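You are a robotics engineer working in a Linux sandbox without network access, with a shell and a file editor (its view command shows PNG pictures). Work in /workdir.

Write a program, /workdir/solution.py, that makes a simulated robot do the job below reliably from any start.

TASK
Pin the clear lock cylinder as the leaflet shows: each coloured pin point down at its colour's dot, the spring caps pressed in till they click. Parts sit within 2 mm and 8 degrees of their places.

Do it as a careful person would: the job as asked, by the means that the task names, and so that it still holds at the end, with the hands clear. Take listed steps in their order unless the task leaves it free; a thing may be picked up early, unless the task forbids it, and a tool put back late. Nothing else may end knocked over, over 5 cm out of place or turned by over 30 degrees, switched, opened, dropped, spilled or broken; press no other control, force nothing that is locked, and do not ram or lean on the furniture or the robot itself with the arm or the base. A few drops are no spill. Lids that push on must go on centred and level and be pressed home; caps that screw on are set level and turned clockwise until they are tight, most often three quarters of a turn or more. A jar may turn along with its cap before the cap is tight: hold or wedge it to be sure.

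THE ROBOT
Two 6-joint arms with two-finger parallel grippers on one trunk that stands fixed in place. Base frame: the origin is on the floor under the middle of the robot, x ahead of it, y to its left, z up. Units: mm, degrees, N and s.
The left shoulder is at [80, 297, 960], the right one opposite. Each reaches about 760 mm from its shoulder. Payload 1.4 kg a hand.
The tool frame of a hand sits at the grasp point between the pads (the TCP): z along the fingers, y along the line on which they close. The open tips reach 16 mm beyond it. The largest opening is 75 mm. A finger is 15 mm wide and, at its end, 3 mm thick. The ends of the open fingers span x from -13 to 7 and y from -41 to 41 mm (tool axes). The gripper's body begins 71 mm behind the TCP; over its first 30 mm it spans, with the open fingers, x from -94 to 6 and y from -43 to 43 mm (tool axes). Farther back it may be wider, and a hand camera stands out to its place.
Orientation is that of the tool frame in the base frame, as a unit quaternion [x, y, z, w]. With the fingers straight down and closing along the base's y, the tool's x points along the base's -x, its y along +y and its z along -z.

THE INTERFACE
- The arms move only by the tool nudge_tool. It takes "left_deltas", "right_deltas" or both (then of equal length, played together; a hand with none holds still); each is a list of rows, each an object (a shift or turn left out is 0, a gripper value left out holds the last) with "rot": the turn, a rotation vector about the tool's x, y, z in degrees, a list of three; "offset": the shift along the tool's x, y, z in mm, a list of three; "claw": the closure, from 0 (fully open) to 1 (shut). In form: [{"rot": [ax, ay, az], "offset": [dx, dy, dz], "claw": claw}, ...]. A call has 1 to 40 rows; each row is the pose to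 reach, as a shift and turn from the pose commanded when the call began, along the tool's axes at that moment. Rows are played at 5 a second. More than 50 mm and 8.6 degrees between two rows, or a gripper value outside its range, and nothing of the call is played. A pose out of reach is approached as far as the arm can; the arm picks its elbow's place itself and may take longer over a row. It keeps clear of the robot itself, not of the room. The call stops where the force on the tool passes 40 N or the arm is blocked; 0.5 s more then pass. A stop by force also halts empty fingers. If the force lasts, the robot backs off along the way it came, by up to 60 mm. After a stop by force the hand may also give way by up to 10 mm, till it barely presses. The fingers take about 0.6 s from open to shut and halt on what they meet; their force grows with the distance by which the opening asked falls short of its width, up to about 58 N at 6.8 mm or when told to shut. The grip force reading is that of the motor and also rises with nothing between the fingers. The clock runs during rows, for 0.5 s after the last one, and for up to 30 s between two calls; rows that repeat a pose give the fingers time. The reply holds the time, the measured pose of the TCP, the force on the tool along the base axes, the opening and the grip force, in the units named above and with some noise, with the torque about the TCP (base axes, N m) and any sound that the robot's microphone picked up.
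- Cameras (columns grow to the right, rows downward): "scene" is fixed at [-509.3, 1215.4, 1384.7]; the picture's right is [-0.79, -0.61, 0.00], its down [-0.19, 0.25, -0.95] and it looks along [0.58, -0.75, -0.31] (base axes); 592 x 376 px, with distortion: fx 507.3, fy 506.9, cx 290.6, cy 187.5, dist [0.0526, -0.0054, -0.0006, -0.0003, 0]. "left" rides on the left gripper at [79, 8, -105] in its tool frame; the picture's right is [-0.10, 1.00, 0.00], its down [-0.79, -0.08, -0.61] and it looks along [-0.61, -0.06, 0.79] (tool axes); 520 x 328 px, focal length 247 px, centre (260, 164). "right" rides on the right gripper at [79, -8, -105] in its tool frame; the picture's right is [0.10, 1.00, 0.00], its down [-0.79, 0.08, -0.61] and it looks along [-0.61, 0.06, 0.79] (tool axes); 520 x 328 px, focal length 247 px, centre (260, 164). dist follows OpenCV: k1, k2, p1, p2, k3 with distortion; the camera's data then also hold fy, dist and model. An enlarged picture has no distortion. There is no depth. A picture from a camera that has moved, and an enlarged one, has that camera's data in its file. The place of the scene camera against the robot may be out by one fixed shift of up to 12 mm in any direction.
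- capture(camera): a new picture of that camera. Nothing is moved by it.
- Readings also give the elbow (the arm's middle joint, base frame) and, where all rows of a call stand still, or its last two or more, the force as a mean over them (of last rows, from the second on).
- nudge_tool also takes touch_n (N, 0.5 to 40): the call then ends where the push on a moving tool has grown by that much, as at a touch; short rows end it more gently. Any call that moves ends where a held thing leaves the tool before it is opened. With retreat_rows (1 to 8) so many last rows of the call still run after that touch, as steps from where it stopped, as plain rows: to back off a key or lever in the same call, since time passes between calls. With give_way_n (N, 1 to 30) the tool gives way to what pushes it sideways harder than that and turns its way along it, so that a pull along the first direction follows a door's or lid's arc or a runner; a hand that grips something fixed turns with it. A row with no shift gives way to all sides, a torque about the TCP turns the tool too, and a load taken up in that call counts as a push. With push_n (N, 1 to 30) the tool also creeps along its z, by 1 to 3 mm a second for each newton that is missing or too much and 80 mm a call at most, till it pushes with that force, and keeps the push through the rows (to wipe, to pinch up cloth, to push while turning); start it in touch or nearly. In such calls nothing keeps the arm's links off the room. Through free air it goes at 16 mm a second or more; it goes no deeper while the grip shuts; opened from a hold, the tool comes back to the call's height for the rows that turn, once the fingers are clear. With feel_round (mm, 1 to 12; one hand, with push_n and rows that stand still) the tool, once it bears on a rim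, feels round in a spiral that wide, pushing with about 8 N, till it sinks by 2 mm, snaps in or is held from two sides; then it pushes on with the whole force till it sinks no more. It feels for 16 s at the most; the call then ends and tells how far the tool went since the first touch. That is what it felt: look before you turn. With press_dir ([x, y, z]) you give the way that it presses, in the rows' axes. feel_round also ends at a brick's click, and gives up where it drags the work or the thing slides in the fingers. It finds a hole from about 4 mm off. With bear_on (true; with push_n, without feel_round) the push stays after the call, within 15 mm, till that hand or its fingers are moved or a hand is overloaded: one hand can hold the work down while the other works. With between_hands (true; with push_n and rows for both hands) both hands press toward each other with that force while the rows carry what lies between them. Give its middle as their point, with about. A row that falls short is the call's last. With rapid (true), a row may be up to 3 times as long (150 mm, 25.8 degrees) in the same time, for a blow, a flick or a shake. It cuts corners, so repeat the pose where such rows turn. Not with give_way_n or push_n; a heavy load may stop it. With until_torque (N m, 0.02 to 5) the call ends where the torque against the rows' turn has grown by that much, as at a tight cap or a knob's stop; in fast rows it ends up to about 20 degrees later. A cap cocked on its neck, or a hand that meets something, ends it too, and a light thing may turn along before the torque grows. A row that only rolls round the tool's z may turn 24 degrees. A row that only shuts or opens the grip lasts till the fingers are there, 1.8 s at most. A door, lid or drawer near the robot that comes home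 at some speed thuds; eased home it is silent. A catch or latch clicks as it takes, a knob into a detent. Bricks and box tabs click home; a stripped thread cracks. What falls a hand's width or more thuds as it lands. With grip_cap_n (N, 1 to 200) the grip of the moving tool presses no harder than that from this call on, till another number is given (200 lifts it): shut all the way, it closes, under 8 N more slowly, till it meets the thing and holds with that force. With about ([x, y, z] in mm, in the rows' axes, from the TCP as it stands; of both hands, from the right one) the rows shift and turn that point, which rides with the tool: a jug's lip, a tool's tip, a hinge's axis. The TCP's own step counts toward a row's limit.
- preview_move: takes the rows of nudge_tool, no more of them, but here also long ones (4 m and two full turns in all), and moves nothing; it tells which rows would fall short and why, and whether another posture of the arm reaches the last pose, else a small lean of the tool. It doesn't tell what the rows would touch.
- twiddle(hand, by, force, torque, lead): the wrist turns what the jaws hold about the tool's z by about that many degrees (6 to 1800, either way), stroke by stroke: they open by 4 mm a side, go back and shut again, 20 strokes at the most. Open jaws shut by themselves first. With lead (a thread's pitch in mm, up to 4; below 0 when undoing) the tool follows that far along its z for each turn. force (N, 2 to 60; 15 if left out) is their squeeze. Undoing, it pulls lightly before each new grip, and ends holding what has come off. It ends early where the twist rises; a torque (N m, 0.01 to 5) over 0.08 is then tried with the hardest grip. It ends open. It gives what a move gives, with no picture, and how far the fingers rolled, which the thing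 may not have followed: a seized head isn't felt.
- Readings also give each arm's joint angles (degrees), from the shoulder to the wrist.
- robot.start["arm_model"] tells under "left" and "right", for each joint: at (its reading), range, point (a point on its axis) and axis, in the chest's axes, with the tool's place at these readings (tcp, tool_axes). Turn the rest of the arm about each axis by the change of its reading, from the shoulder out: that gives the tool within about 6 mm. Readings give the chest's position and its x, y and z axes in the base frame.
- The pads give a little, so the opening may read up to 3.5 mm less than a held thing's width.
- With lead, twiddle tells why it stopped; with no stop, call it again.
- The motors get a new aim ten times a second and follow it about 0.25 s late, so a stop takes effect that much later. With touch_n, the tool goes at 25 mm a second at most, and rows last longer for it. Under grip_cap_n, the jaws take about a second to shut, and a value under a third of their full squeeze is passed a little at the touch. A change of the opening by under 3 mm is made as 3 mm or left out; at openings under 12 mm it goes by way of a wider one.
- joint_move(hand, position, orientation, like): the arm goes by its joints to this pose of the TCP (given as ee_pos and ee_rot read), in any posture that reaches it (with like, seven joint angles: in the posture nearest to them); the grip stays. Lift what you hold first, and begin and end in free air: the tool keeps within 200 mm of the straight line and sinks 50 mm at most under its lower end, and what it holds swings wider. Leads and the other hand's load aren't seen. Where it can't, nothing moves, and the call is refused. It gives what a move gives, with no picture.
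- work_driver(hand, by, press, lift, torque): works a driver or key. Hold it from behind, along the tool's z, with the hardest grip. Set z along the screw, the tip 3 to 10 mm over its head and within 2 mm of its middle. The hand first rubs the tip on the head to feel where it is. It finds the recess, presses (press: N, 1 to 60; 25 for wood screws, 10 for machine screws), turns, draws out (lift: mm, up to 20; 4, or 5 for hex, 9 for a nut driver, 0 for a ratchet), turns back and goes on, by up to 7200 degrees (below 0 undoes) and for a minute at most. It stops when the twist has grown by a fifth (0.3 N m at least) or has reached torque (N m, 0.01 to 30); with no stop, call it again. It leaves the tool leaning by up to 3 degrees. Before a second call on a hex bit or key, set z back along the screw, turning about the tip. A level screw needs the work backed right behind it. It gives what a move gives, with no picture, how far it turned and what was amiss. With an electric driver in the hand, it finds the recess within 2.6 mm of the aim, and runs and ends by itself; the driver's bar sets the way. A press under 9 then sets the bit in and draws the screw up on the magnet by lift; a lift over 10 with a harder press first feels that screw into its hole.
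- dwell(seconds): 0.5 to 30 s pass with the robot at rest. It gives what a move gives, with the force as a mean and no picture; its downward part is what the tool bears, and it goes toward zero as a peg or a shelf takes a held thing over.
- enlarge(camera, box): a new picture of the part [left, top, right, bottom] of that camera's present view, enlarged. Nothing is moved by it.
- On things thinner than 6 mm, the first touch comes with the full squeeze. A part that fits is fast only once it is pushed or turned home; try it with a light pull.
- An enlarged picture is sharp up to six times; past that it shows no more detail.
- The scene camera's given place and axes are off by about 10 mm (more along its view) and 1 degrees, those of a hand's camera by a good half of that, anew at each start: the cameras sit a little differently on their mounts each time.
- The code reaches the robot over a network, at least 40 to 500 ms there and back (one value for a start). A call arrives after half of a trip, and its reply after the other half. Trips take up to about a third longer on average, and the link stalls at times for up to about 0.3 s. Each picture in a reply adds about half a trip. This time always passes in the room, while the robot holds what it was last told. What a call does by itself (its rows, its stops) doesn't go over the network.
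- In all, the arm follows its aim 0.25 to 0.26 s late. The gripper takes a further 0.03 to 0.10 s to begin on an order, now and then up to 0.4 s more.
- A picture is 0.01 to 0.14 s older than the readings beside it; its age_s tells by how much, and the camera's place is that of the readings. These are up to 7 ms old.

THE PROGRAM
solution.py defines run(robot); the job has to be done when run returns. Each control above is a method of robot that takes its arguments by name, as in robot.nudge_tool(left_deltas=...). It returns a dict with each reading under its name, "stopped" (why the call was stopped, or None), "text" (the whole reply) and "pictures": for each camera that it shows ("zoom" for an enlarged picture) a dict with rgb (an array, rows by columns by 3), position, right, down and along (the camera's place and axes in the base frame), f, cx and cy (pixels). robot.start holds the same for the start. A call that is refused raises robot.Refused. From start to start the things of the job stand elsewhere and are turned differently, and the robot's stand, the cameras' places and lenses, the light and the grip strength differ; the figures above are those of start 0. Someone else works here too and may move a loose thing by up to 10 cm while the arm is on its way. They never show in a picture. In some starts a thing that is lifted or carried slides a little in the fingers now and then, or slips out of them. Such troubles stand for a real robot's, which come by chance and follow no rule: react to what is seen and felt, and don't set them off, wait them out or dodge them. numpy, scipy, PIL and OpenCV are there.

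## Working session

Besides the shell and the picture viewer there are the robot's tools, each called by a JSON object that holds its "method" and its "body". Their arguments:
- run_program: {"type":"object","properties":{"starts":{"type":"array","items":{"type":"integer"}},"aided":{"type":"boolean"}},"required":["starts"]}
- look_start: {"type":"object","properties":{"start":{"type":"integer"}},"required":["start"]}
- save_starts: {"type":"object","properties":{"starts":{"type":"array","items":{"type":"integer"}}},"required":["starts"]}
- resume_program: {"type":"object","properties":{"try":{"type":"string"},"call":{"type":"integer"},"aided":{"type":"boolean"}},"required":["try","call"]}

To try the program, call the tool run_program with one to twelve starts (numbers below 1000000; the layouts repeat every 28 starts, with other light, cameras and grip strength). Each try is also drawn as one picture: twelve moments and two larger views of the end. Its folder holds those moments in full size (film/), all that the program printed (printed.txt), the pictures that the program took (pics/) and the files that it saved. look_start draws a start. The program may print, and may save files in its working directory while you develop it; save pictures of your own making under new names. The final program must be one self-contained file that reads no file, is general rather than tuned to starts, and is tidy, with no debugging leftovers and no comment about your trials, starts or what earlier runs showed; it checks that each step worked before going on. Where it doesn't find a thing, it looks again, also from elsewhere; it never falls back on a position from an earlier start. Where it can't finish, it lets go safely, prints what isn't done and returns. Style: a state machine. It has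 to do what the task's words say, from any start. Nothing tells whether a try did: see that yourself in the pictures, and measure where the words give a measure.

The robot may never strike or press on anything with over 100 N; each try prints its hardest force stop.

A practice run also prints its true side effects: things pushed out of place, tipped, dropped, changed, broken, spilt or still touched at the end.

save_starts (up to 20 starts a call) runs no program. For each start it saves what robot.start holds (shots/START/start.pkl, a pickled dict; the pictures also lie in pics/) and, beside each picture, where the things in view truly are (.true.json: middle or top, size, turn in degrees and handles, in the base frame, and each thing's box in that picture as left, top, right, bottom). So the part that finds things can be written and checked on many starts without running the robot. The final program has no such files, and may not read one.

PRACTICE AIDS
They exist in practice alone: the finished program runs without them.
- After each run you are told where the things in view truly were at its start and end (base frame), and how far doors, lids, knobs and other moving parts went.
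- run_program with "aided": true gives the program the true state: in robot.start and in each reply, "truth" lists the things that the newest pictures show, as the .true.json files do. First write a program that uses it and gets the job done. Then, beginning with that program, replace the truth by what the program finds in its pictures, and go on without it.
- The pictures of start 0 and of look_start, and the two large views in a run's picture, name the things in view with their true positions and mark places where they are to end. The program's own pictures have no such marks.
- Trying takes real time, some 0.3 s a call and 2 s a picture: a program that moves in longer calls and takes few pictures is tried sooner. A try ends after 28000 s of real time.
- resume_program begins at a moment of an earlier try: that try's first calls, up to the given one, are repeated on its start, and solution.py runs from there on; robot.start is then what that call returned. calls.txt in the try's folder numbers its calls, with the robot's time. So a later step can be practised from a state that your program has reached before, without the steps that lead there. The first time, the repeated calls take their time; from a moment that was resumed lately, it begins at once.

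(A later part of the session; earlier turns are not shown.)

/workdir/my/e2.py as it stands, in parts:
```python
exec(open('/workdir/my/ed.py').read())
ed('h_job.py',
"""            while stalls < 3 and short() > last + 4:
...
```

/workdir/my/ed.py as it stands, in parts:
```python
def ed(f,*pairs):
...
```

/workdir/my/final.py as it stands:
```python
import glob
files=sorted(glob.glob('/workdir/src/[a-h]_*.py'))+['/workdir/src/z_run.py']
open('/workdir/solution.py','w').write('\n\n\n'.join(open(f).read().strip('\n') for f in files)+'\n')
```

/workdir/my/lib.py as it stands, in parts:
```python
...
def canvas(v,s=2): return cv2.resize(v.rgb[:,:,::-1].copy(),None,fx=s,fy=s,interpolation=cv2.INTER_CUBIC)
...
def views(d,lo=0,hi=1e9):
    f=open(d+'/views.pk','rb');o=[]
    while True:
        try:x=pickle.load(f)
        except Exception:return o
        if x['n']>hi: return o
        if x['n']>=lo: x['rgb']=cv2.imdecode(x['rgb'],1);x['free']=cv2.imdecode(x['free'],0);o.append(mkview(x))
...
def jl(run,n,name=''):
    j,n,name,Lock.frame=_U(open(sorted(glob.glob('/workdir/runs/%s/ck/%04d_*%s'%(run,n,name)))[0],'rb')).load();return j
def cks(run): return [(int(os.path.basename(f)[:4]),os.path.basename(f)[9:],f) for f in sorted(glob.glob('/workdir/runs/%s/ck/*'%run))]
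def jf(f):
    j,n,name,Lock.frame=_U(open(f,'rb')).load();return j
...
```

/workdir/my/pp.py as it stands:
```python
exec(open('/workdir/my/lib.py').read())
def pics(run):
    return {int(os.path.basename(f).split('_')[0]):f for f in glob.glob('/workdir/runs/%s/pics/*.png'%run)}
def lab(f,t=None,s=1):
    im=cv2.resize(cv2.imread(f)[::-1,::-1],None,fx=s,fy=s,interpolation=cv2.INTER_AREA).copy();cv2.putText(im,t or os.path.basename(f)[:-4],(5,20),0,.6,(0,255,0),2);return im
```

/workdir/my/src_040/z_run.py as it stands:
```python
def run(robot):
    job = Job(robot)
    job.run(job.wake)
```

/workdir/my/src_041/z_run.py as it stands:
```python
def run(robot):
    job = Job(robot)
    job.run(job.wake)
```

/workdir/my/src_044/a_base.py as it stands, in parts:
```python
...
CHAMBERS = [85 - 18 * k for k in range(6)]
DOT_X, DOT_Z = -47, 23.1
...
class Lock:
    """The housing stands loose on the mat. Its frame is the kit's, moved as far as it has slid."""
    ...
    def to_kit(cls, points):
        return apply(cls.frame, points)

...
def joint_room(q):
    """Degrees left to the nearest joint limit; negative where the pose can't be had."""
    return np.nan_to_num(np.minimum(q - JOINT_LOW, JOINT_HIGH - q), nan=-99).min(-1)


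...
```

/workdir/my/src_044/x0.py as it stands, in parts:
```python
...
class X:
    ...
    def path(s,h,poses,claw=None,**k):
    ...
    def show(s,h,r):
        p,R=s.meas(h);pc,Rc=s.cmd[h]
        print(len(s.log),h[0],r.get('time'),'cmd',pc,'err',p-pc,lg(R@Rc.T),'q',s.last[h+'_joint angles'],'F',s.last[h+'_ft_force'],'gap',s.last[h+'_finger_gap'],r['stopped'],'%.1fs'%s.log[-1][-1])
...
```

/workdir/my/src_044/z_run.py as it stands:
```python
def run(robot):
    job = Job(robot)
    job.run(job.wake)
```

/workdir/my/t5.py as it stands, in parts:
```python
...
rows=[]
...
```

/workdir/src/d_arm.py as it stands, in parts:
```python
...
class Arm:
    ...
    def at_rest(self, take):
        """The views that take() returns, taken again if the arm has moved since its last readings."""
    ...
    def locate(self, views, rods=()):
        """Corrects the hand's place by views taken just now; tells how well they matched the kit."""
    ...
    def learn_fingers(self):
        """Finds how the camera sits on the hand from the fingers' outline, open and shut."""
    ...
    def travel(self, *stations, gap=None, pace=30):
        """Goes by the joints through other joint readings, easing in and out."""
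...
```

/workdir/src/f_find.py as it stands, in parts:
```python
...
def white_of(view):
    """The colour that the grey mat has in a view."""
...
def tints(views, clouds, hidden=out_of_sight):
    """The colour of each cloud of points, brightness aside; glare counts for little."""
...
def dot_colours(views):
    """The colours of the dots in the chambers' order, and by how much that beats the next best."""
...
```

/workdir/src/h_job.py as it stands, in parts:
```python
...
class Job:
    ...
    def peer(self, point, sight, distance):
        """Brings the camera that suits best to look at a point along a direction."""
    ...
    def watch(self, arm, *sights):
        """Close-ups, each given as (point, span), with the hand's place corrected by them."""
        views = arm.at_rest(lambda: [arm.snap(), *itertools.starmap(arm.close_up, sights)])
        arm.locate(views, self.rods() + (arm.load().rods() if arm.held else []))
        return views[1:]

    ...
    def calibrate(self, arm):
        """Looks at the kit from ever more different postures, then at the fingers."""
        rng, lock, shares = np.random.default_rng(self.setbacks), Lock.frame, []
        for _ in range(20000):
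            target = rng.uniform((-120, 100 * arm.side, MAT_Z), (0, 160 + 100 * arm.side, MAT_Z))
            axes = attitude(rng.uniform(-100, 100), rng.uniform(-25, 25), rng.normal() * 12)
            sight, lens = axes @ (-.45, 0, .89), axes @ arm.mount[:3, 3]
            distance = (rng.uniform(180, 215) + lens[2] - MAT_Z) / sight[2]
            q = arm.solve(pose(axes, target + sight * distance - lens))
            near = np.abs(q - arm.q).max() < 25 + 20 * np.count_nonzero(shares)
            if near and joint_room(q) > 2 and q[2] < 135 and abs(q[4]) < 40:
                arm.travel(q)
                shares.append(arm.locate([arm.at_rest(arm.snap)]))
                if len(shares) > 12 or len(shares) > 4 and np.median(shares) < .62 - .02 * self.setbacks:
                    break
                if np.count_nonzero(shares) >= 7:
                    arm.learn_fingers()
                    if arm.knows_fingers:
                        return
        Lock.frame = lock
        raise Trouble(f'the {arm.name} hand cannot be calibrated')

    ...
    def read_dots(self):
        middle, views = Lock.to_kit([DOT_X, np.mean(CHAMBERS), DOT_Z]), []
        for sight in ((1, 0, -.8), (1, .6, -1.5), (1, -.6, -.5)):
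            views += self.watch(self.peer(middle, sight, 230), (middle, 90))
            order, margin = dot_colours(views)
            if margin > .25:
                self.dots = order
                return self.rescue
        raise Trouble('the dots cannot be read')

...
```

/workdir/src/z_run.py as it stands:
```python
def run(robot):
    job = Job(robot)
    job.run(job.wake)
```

{"method": "run_program", "body": {"starts": [1008]}}

```text
start 1008: the program ran to its end; ended at 190 s after 92 calls; force stops 0; side effects: none; picture: runs/046_start1008/film.png
truly, at the start (base frame, mm): cylinder core middle [419.0, -459.0, 767.0], turned 166.0 degrees; giant key middle [582.0, -181.0, 780.0], turned -90.0 degrees; green key pin middle [389.0, 156.0, 763.0], turned 73.0 degrees; driver pin middle [551.0, 348.0, 750.0], turned 129.0 degrees; purple key pin middle [440.0, 185.0, 768.0], turned -90.0 degrees; driver pin middle [525.0, 240.0, 761.0], turned -90.0 degrees; orange key pin middle [486.0, 314.0, 765.0], turned 48.0 degrees; driver pin middle [516.0, 203.0, 761.0], turned 134.0 degrees; red key pin middle [423.0, 363.0, 746.0], turned 176.0 degrees; driver pin middle [623.0, 298.0, 761.0], turned -144.0 degrees; yellow key pin middle [344.0, 273.0, 762.0], turned 66.0 degrees; driver pin middle [583.0, 240.0, 761.0], turned -90.0 degrees; blue key pin middle [440.0, 240.0, 766.0], turned -90.0 degrees; driver pin middle [583.0, 155.0, 761.0], turned -33.0 degrees; spring cap middle [378.0, 118.0, 771.0], turned -90.0 degrees; spring cap middle [378.0, 76.0, 771.0], turned -90.0 degrees
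truly, at the end (base frame, mm): cylinder core middle [419.0, -459.0, 767.0], turned 166.0 degrees; giant key middle [582.0, -181.0, 780.0], turned -90.0 degrees; green key pin middle [389.0, 156.0, 763.0], turned 73.0 degrees; driver pin middle [551.0, 348.0, 750.0], turned 129.0 degrees; purple key pin middle [440.0, 185.0, 768.0], turned -90.0 degrees; driver pin middle [525.0, 240.0, 761.0], turned -90.0 degrees; orange key pin middle [486.0, 314.0, 765.0], turned 48.0 degrees; driver pin middle [516.0, 203.0, 761.0], turned 134.0 degrees; red key pin middle [423.0, 363.0, 746.0], turned 176.0 degrees; driver pin middle [623.0, 298.0, 761.0], turned -144.0 degrees; yellow key pin middle [344.0, 273.0, 762.0], turned 66.0 degrees; driver pin middle [583.0, 240.0, 761.0], turned -90.0 degrees; blue key pin middle [440.0, 240.0, 766.0], turned -90.0 degrees; driver pin middle [583.0, 155.0, 761.0], turned -33.0 degrees; spring cap middle [378.0, 118.0, 771.0], turned -90.0 degrees; spring cap middle [378.0, 76.0, 771.0], turned -90.0 degrees
```

```bash
cd /workdir; python3 my/final.py; cut -c1-120 runs/046_start1008/out.txt
```

```text
#0 == wake t=0
#6 INJECTED left
#8   loc left OK 0.43 [-1.4  4.1 -3.3] lock [-0.4 -0.1  0. ]
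#10   loc left OK 0.89 [-13.7  14.3 -15.5] lock [-0.5  0.7  0.1]
#12   loc left OK 0.73 [  0.4 -13.5 -12.3] lock [-8.2  1.1 -0.3]
#14   loc left OK 0.55 [ -5.7   2.2 -12.8] lock [-8.1  1.1 -0.3]
#16   loc left OK 0.85 [ 6.4 -5.1 -3.7] lock [-0.4 -0.5 -0.2]
#18   loc left OK 0.58 [-0.1 -4.4 -1.9] lock [-0.4 -0.5 -0.2]
#20   loc left OK 0.57 [-1.2 -3.1 -2.1] lock [-0.4 -0.5 -0.2]
Setback: the left hand cannot be calibrated
#20 == recover t=42
#20 == wake t=42
#28   loc left OK 0.79 [0.9 3.2 2.7] lock [-0.1 -0.1 -0. ]
#30   loc left OK 0.81 [-0.8  0.8 -3.4] lock [-0.1 -0.1 -0. ]
#32   loc left OK 0.82 [-0.1 -0.1  2.9] lock [-0.2 -0.  -0. ]
#34   loc left OK 0.78 [ 1.6  1.  -2.7] lock [-0.2 -0.  -0. ]
#36   loc left OK 0.73 [-0.2 -0.2  0.5] lock [-0.2 -0.2 -0. ]
#38   loc left OK 0.9 [-0.2  1.  -0.7] lock [-0.2 -0.  -0. ]
#40   loc left OK 0.82 [ 0.4  0.6 -0.3] lock [-0.2 -0.1 -0. ]
#49 INJECTED right
#51   loc right OK 0.59 [ 12.4  11.  -20.3] lock [-2.9 -3.6 -0.2]
#53   loc right OK 0.71 [-10.7   1.3  -8.7] lock [-0.1 -1.   0. ]
#55   loc right OK 0.82 [ 0.3 -4.9 -3.2] lock [-0.6 -0.  -0.6]
#57   loc right OK 0.49 [ 1.8 -0.2  4.8] lock [-0.4  0.  -0.5]
#59   loc right OK 0.84 [ 7.2 -7.5  1.8] lock [-0.4 -0.3 -0.5]
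#61   loc right OK 0.61 [ 4.5 -0.4  3.7] lock [-1.  -1.1 -0.4]
#63   loc right FAIL 0.39 [-0. -0. -0.] lock [-1.  -1.1 -0.4]
#65   loc right FAIL 0.43 [-0. -0. -0.] lock [-1.  -1.1 -0.4]
#67   loc right OK 0.47 [-2.7  1.2 -0. ] lock [-1.4 -1.2 -0.4]
Setback: the right hand cannot be calibrated
#67 == recover t=140
#67 == wake t=140
#75   loc right OK 0.82 [1.3 0.5 0.9] lock [-0.2 -0.  -0. ]
#77   loc right OK 0.81 [-0.9  1.8 -3.2] lock [-0.2  0.1 -0. ]
#79   loc right OK 0.78 [-0.3  0.5  0.4] lock [-0.1 -0.   0. ]
#81   loc right OK 0.74 [-1.8  0.1 -0.6] lock [-0.1  0.2 -0.1]
#83   loc right OK 0.86 [-1.2 -0.7 -0.7] lock [-0.2  0.2 -0.1]
#85   loc right OK 0.82 [-0.3  0.2 -0.6] lock [-0.1  0.1 -0. ]
#87   loc right OK 0.73 [ 0.3 -0.2  0.6] lock [-0. -0. -0.]
Not done: the core is not in; the key is not in; chamber 1 lacks its key pin; chamber 2 lacks its key pin; chamber 3 lac
calls 92 real 100 cpu 3
```

```bash
cd /workdir; export OMP_NUM_THREADS=1 OPENBLAS_NUM_THREADS=1; for d in runs/03[5-9]* runs/04*; do [ -f $d/out.txt ] && echo -n "$(grep -h ' dots ' $d/out.txt | sed -E 's/.*float64\((0\...).*/\1/' | tr '\n' '/') "; done; echo; cat > my/t1.py <<'E'
exec(open('/workdir/my/pp.py').read())
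V=[v for v in views('/workdir/runs/045_start1008',107,115) if v.f>260]
j=jl('045_start1008',115)
disc = np.random.default_rng(0).uniform(-2.3, 2.3, (20, 3)) * (1, 1, 0)
for v in V:
    print(v.n,v.arm,white_of(v),dot_colours([v]));print(tints([v], Lock.to_kit([(DOT_X, y, DOT_Z) for y in CHAMBERS])[:, None] + disc))
show([canvas(v,1)[::-1,::-1].copy() for v in V],3)
E
timeout 200 python3 my/t1.py; grep -n -A22 "^def viewpoint" src/g_plan.py
```

```text
 0.49/ 0.50/  0.38/ 0.50/ 0.51/ 0.49/ 0.50/  0.50/ 0.49/ 0.50/ 0.51/ 0.50/ 0.50/ 0.50/ 0.51/ 0.49/ 0.50/ 0.50/ 0.42/ 0.50/ 0.51/ 0.50/ 0.50/ 0.49/ 0.51/ 0.51/ 0.51/ 0.46/ 0.49/ 0.13/0.07/0.25/ 0.51/ 0.51/ 0.51/ 0.48/ 0.51/ 0.50/ 0.51/ 0.51/ 0.51/   0.38/ 0.51/ 0.51/ 0.51/ 0.50/ 0.50/ 0.51/ 0.51/ 0.51/ 0.51/ 0.51/  0.27/ 0.49/ 0.50/ 0.50/ 0.36/ 0.46/ 0.50/ 0.49/ 0.47/ 0.10/0.10/0.38/ 0.27/ 0.50/  
109 right [1.   0.98 0.92] (('green', 'purple', 'orange', 'red', 'yellow', 'blue'), np.float64(0.10284576160328229))
[[0.44 1.   0.56]
 [0.83 0.55 1.  ]
 [1.   0.94 0.77]
 [1.   0.53 0.52]
 [0.98 1.   0.82]
 [0.35 0.57 1.  ]]
112 right [1.   0.99 0.93] (('green', 'purple', 'orange', 'red', 'yellow', 'blue'), np.float64(0.10364271980653772))
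[[0.5  1.   0.6 ]
 [0.85 0.58 1.  ]
 [1.   0.94 0.79]
 [1.   0.58 0.56]
 [0.99 1.   0.93]
 [0.41 0.62 1.  ]]
115 right [1.   0.98 0.93] (('green', 'purple', 'orange', 'red', 'yellow', 'blue'), np.float64(0.502918013547053))
[[0.42 1.   0.54]
 [0.82 0.52 1.  ]
 [1.   0.71 0.42]
 [1.   0.37 0.34]
 [0.99 1.   0.48]
 [0.35 0.55 1.  ]]
280:def viewpoint(arm, point, distance, fault, rods, room=18):
281-    """Joint readings from which the camera sees a point; fault(eyes) rates the camera's places."""
282-    axes, sights, shares = glances()
283-    eyes = point - np.einsum('nij,nj->ni', axes @ arm.lens[:3, :3], sights) * shares[:, None] * distance
284-    tools = np.tile(np.eye(4), (len(axes), 1, 1))
285-    tools[:, :3, :3], tools[:, :3, 3] = axes, eyes - axes @ arm.lens[:3, 3]
286-    q = arm.solve(tools)
287-    cost = fault(eyes) + 20 * shares + np.abs(q - arm.q).max(1) / 12 + (q[:, 4] / 25)**2
288-    fit = (joint_room(q) > 5) & (q[:, 2] > 35) & (q[:, 2] < 150) & (tools[:, 2, 3] > 70)
289-    order = np.nonzero(fit)[0][np.argsort(cost[fit])]
290-    for some in np.array_split(order, 1 + len(order) // 40) if len(order) else []:
291-        free = clearance(carried(tools[some], hand_balls(arm.gap)), rods, far=room + 1) > room
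292-        if free.any():
293-            return q[some[free.argmax()]]
294-    raise Trouble(f'the {arm.name} camera finds no place to look from')
295-
296-
297-def vantages(arms, spots, weights, count, rng):
298-    """Arms and joint readings from which, taken together, the spots are seen best from above."""
299-    options = []
300-    for arm in arms:
301-        draws = rng.uniform((-140, -30, -20, -230, -480), (140, 15, 20, 50, 480), (2500, 5))
302-        tools = np.array([pose(attitude(*draw[:3]), (*draw[3:], 180)) for draw in draws])
```

View /workdir/my/a.png

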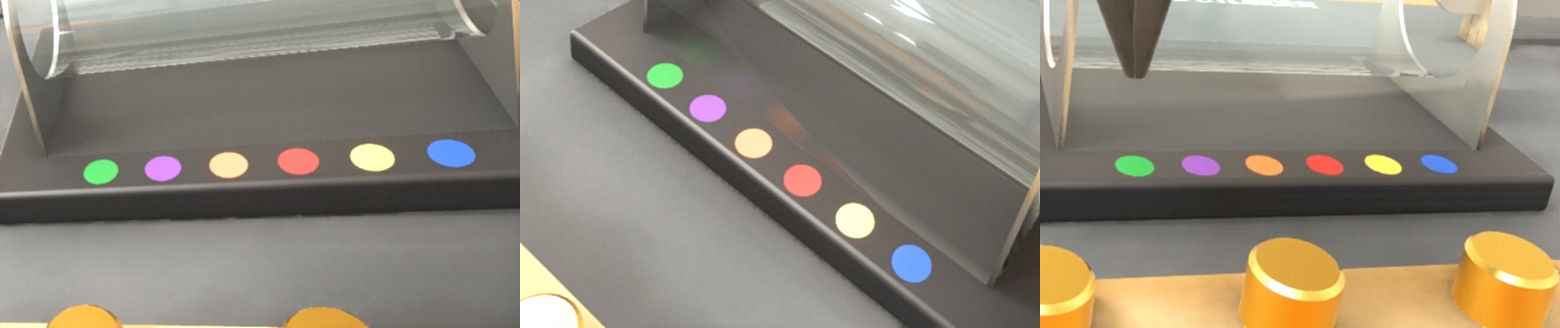

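```bash
cd /workdir; export OMP_NUM_THREADS=1 OPENBLAS_NUM_THREADS=1; cat > my/t1.py <<'E'
exec(open('/workdir/my/pp.py').read())
order=('green', 'purple', 'orange', 'red', 'yellow', 'blue');rows=[]
for d in sorted(glob.glob('/workdir/runs/0[34]*_start*')):
    run=os.path.basename(d)
    if run<'036' or not os.path.exists(d+'/views.pk'): continue
    C=cks(run);S=[i for i,c in enumerate(C[:-1]) if c[1]=='read_dots']
    if not S: continue
    i=S[0];V=views(d,C[i][0]+1,C[i+1][0]);j=jf(C[i+1][2])
    R=[dot_colours([v]) for v in V]
    rows.append((min(r[1] for r in R),run,' '.join('%s%.2f%s'%('w' if v.f<260 else 'c',r[1],'' if r[0]==j.dots else '!') for v,r in zip(V,R)),j.dots==order))
for r in sorted(rows)[:14]: print(*r[1:])
print(len(rows),sum(r[3] for r in rows))
E
timeout 400 python3 my/t1.py
```

```text
038_start114 w0.42 c0.13 w0.51 c0.02 w0.39 c0.44 True
045_start1008 w0.43 c0.10 w0.46 c0.10 w0.40 c0.50 True
044_start1020 w0.46 c0.27 True
045_start1020 w0.46 c0.28 True
044_start1029 w0.41 c0.37 True
041_start141 w0.42 c0.39 True
036_start42 w0.40 c0.48 w0.41 c0.51 True
037_start109 w0.40 c0.51 True
037_start122 w0.40 c0.47 True
036_start84 w0.41 c0.43 True
045_start1029 w0.41 c0.51 True
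036_start65 w0.41 c0.51 True
037_start124 w0.41 c0.49 True
037_start107 w0.41 c0.51 True
53 53
```

```bash
cd /workdir; export OMP_NUM_THREADS=1 OPENBLAS_NUM_THREADS=1; cat > my/e3.py <<'E'
exec(open('/workdir/my/ed.py').read())
ed('h_job.py',
"""        rng, lock, shares = np.random.default_rng(self.setbacks), Lock.frame, []
""","""        rng, lock, matched = np.random.default_rng(self.setbacks), Lock.frame, []
""",
("""            near = np.abs(q - arm.q)""","""                    arm.learn_fingers()"""),
"""            near = np.abs(q - arm.q).max() < 25 + 20 * sum(matched)
            if near and joint_room(q) > 2 and q[2] < 135 and abs(q[4]) < 40:
                arm.travel(q)
                matched.append(arm.locate([arm.at_rest(arm.snap)]) > .6 - .02 * self.setbacks)
                if len(matched) > min(sum(matched) + 1, 12):
                    break
                if sum(matched) >= 7:
""",
("""        middle, views = Lock.to_kit([DOT_X""","""            if margin > .25"""),
"""        \"\"\"Reads the dots from fairly wide views, as a close one of the dark plinth washes them out.\"\"\"
        middle = Lock.to_kit([DOT_X, np.mean(CHAMBERS), DOT_Z])
        for sight, span in (((1, 0, -.8), 200), ((1, .6, -1.5), 260), ((1, -.6, -.5), 120)):
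            order, margin = dot_colours(self.watch(self.peer(middle, sight, 230), (middle, span)))
""",
"if margin > .25:","if margin > .25 - .015 * self.setbacks:")
E
python3 my/e3.py; sed -n '/def find_kit/,/def overlook/p;/def read_dots/,/# ---- taking/p' src/h_job.py; awk '{n=substr($1,2)+0} (n>=374 && n<400)' runs/044_start1029/out.txt | grep -v "  loc \|LOOSE" | cut -c1-200; grep -h -B1 "discord" runs/03[6-9]*/out.txt runs/04*/out.txt | grep -A1 -E "red|green|blue|yellow|orange|purple" | grep discord | sed -E 's/.*\[(.*)\]/\1/' | sort -n | tail -8 | tr '\n' ' '
```

```text
    def find_kit(self, arm):
        """Gives an arm a first idea of where it stands; each attempt looks from a new posture."""
        arm.unlearn()
        ahead = -25 * arm.side
        if arm.other.in_kit is not None:
            ahead = heading(apply(arm.other.shoulder @ inv(arm.other.root), (-90, 40, 0)) - arm.shoulder[:3, 3])
        for _ in LOOKOUTS:
            posture, sweep = LOOKOUTS[self.lookout % len(LOOKOUTS)]
            self.lookout += 1
            arm.travel(np.array([ahead + sweep * arm.side, *posture, 0, 0]))
            view = arm.snap()
            view.camera = shifted(arm.shoulder @ forward(arm.q) @ arm.mount, -BENCH_HEIGHT * EZ)
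            camera = find_kit(view)
            if camera is not None:
                arm.in_kit = shifted(arm.shoulder, camera[:3, 3] - view.eye - BENCH_HEIGHT * EZ)
                x, information, *_ = fit_camera([view], camera, np.diag([1, 1, 1, .2, .2, .2])**2)
                arm.learn(camera @ twist(x), information)
                return
        raise Trouble(f'the {arm.name} camera does not find the kit')

    def calibrate(self, arm):
        """Looks at the kit from ever more different postures, then at the fingers."""
        rng, lock, matched = np.random.default_rng(self.setbacks), Lock.frame, []
        for _ in range(20000):
            target = rng.uniform((-120, 100 * arm.side, MAT_Z), (0, 160 + 100 * arm.side, MAT_Z))
            axes = attitude(rng.uniform(-100, 100), rng.uniform(-25, 25), rng.normal() * 12)
            sight, lens = axes @ (-.45, 0, .89), axes @ arm.mount[:3, 3]
            distance = (rng.uniform(180, 215) + lens[2] - MAT_Z) / sight[2]
            q = arm.solve(pose(axes, target + sight * distance - lens))
            near = np.abs(q - arm.q).max() < 25 + 20 * sum(matched)
            if near and joint_room(q) > 2 and q[2] < 135 and abs(q[4]) < 40:
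                arm.travel(q)
                matched.append(arm.locate([arm.at_rest(arm.snap)]) > .6 - .02 * self.setbacks)
                if len(matched) > min(sum(matched) + 1, 12):
                    break
                if sum(matched) >= 7:
                    arm.learn_fingers()
                    if arm.knows_fingers:
                        return
        Lock.frame = lock
        raise Trouble(f'the {arm.name} hand cannot be calibrated')

    def wake(self):
        for arm in self.arms:
            arm.anchor()
        for arm in self.arms:
            arm.travel(arm.home, gap=0)
        for arm in self.arms:
            if not arm.knows_fingers:
                self.find_kit(arm)
                self.calibrate(arm)
                self.lookout = 0
                arm.travel(arm.home, gap=0)
        return self.survey

    # ---- finding the parts

    def overlook(self, count, middle, spread):
    def read_dots(self):
        """Reads the dots from fairly wide views, as a close one of the dark plinth washes them out."""
        middle = Lock.to_kit([DOT_X, np.mean(CHAMBERS), DOT_Z])
        for sight, span in (((1, 0, -.8), 200), ((1, .6, -1.5), 260), ((1, -.6, -.5), 120)):
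            order, margin = dot_colours(self.watch(self.peer(middle, sight, 230), (middle, span)))
            if margin > .25 - .015 * self.setbacks:
                self.dots = order
                return self.rescue
        raise Trouble('the dots cannot be read')

    # ---- taking a part
#374     lean tip [ -4.7  -4.2 120.7] [ 0.3 -0.1] F [0.9, -1.5, 1.4] gap 10.5
#375     glide tip [ -6.4  -3.7 119. ] [ 0.3 -0.3] F [4.1, -1.5, 0.8] gap 10.5
#376     grip pad [ -5.5  -4.3 137.5] F [-0.3, 0.5, 0.2] gap 21.6
#377     glide pad [ -6.2  -2.3 154. ] miss [ 0.5 -1.8  8.7 -0.7 -0.3 -0. ] F [-2.0, 1.1, -0.8] gap 21.6
#377 == choose t=677
#377 PLAN red(-122.0,371.1,9.6 h94 t0) left hole 3 cost 5.12 2.8 0.0 w 12 22 z [ 0.42  0.   -0.91] [ 12.  22. 135.   1.  -0.   3.]
#377 == approach t=677
#380   fit 0.03 (0.02 23) red(-125.5,375.7,9.6 h95 t0) d [-3.5  4.6 -0. ] [-0. -0. -0.]
#380 == recover t=682
#381 == survey t=685
#382     grip pad [-120.1  369.9   87.2] F [0.1, -0.2, -1.0] gap 0.0
#397 SELECT {'red': 1} 0.37 red43
#397 == rescue t=706
#397 == choose t=706
#397 PLAN red(-68.2,373.0,6.1 h-176 t90) left hole 3 cost 18.15 7.6 4.66 w 12 22 z [-0.71  0.   -0.71] [ 13.  29. 145. -35.  -6.   8.]
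#397 == approach t=706
0.12 0.14 0.14 0.14 0.14 0.15 0.16 0.16 
```

```bash
cd /workdir; export OMP_NUM_THREADS=1 OPENBLAS_NUM_THREADS=1; timeout 200 python3 my/mock.py 1; python3 my/final.py && python3 -m py_compile solution.py && cp solution.py my/final_047.py && cp -r src my/src_047; wc solution.py; grep -n -E "open\(|pickle|print\(|import " solution.py; rm -rf runs/044_start1008/pics; df -h . | tail -1
```

```text
1 22s [333] 6 cap(-164,-107 h152 t115):l17w16 | core(-21,-260 h20 t88):r17w49> | core(-20,-205 h-104 t90):r5w49 | driver(21,350 h84 t89):l21w12 | driver(74,354 h-89 t90):l33w20>
  2573  15364 122210 solution.py
7:import collections
8:import copy
9:import functools
10:import itertools
12:import cv2
13:import numpy as np
14:from scipy.linalg import block_diag
15:from scipy.spatial.transform import Rotation
2556:        print('Not done: ' + '; '.join(left) if left else 'The cylinder is pinned.')
2565:                print('Setback:', trouble)
/dev/vda        252G   28G   54G  35% /
```

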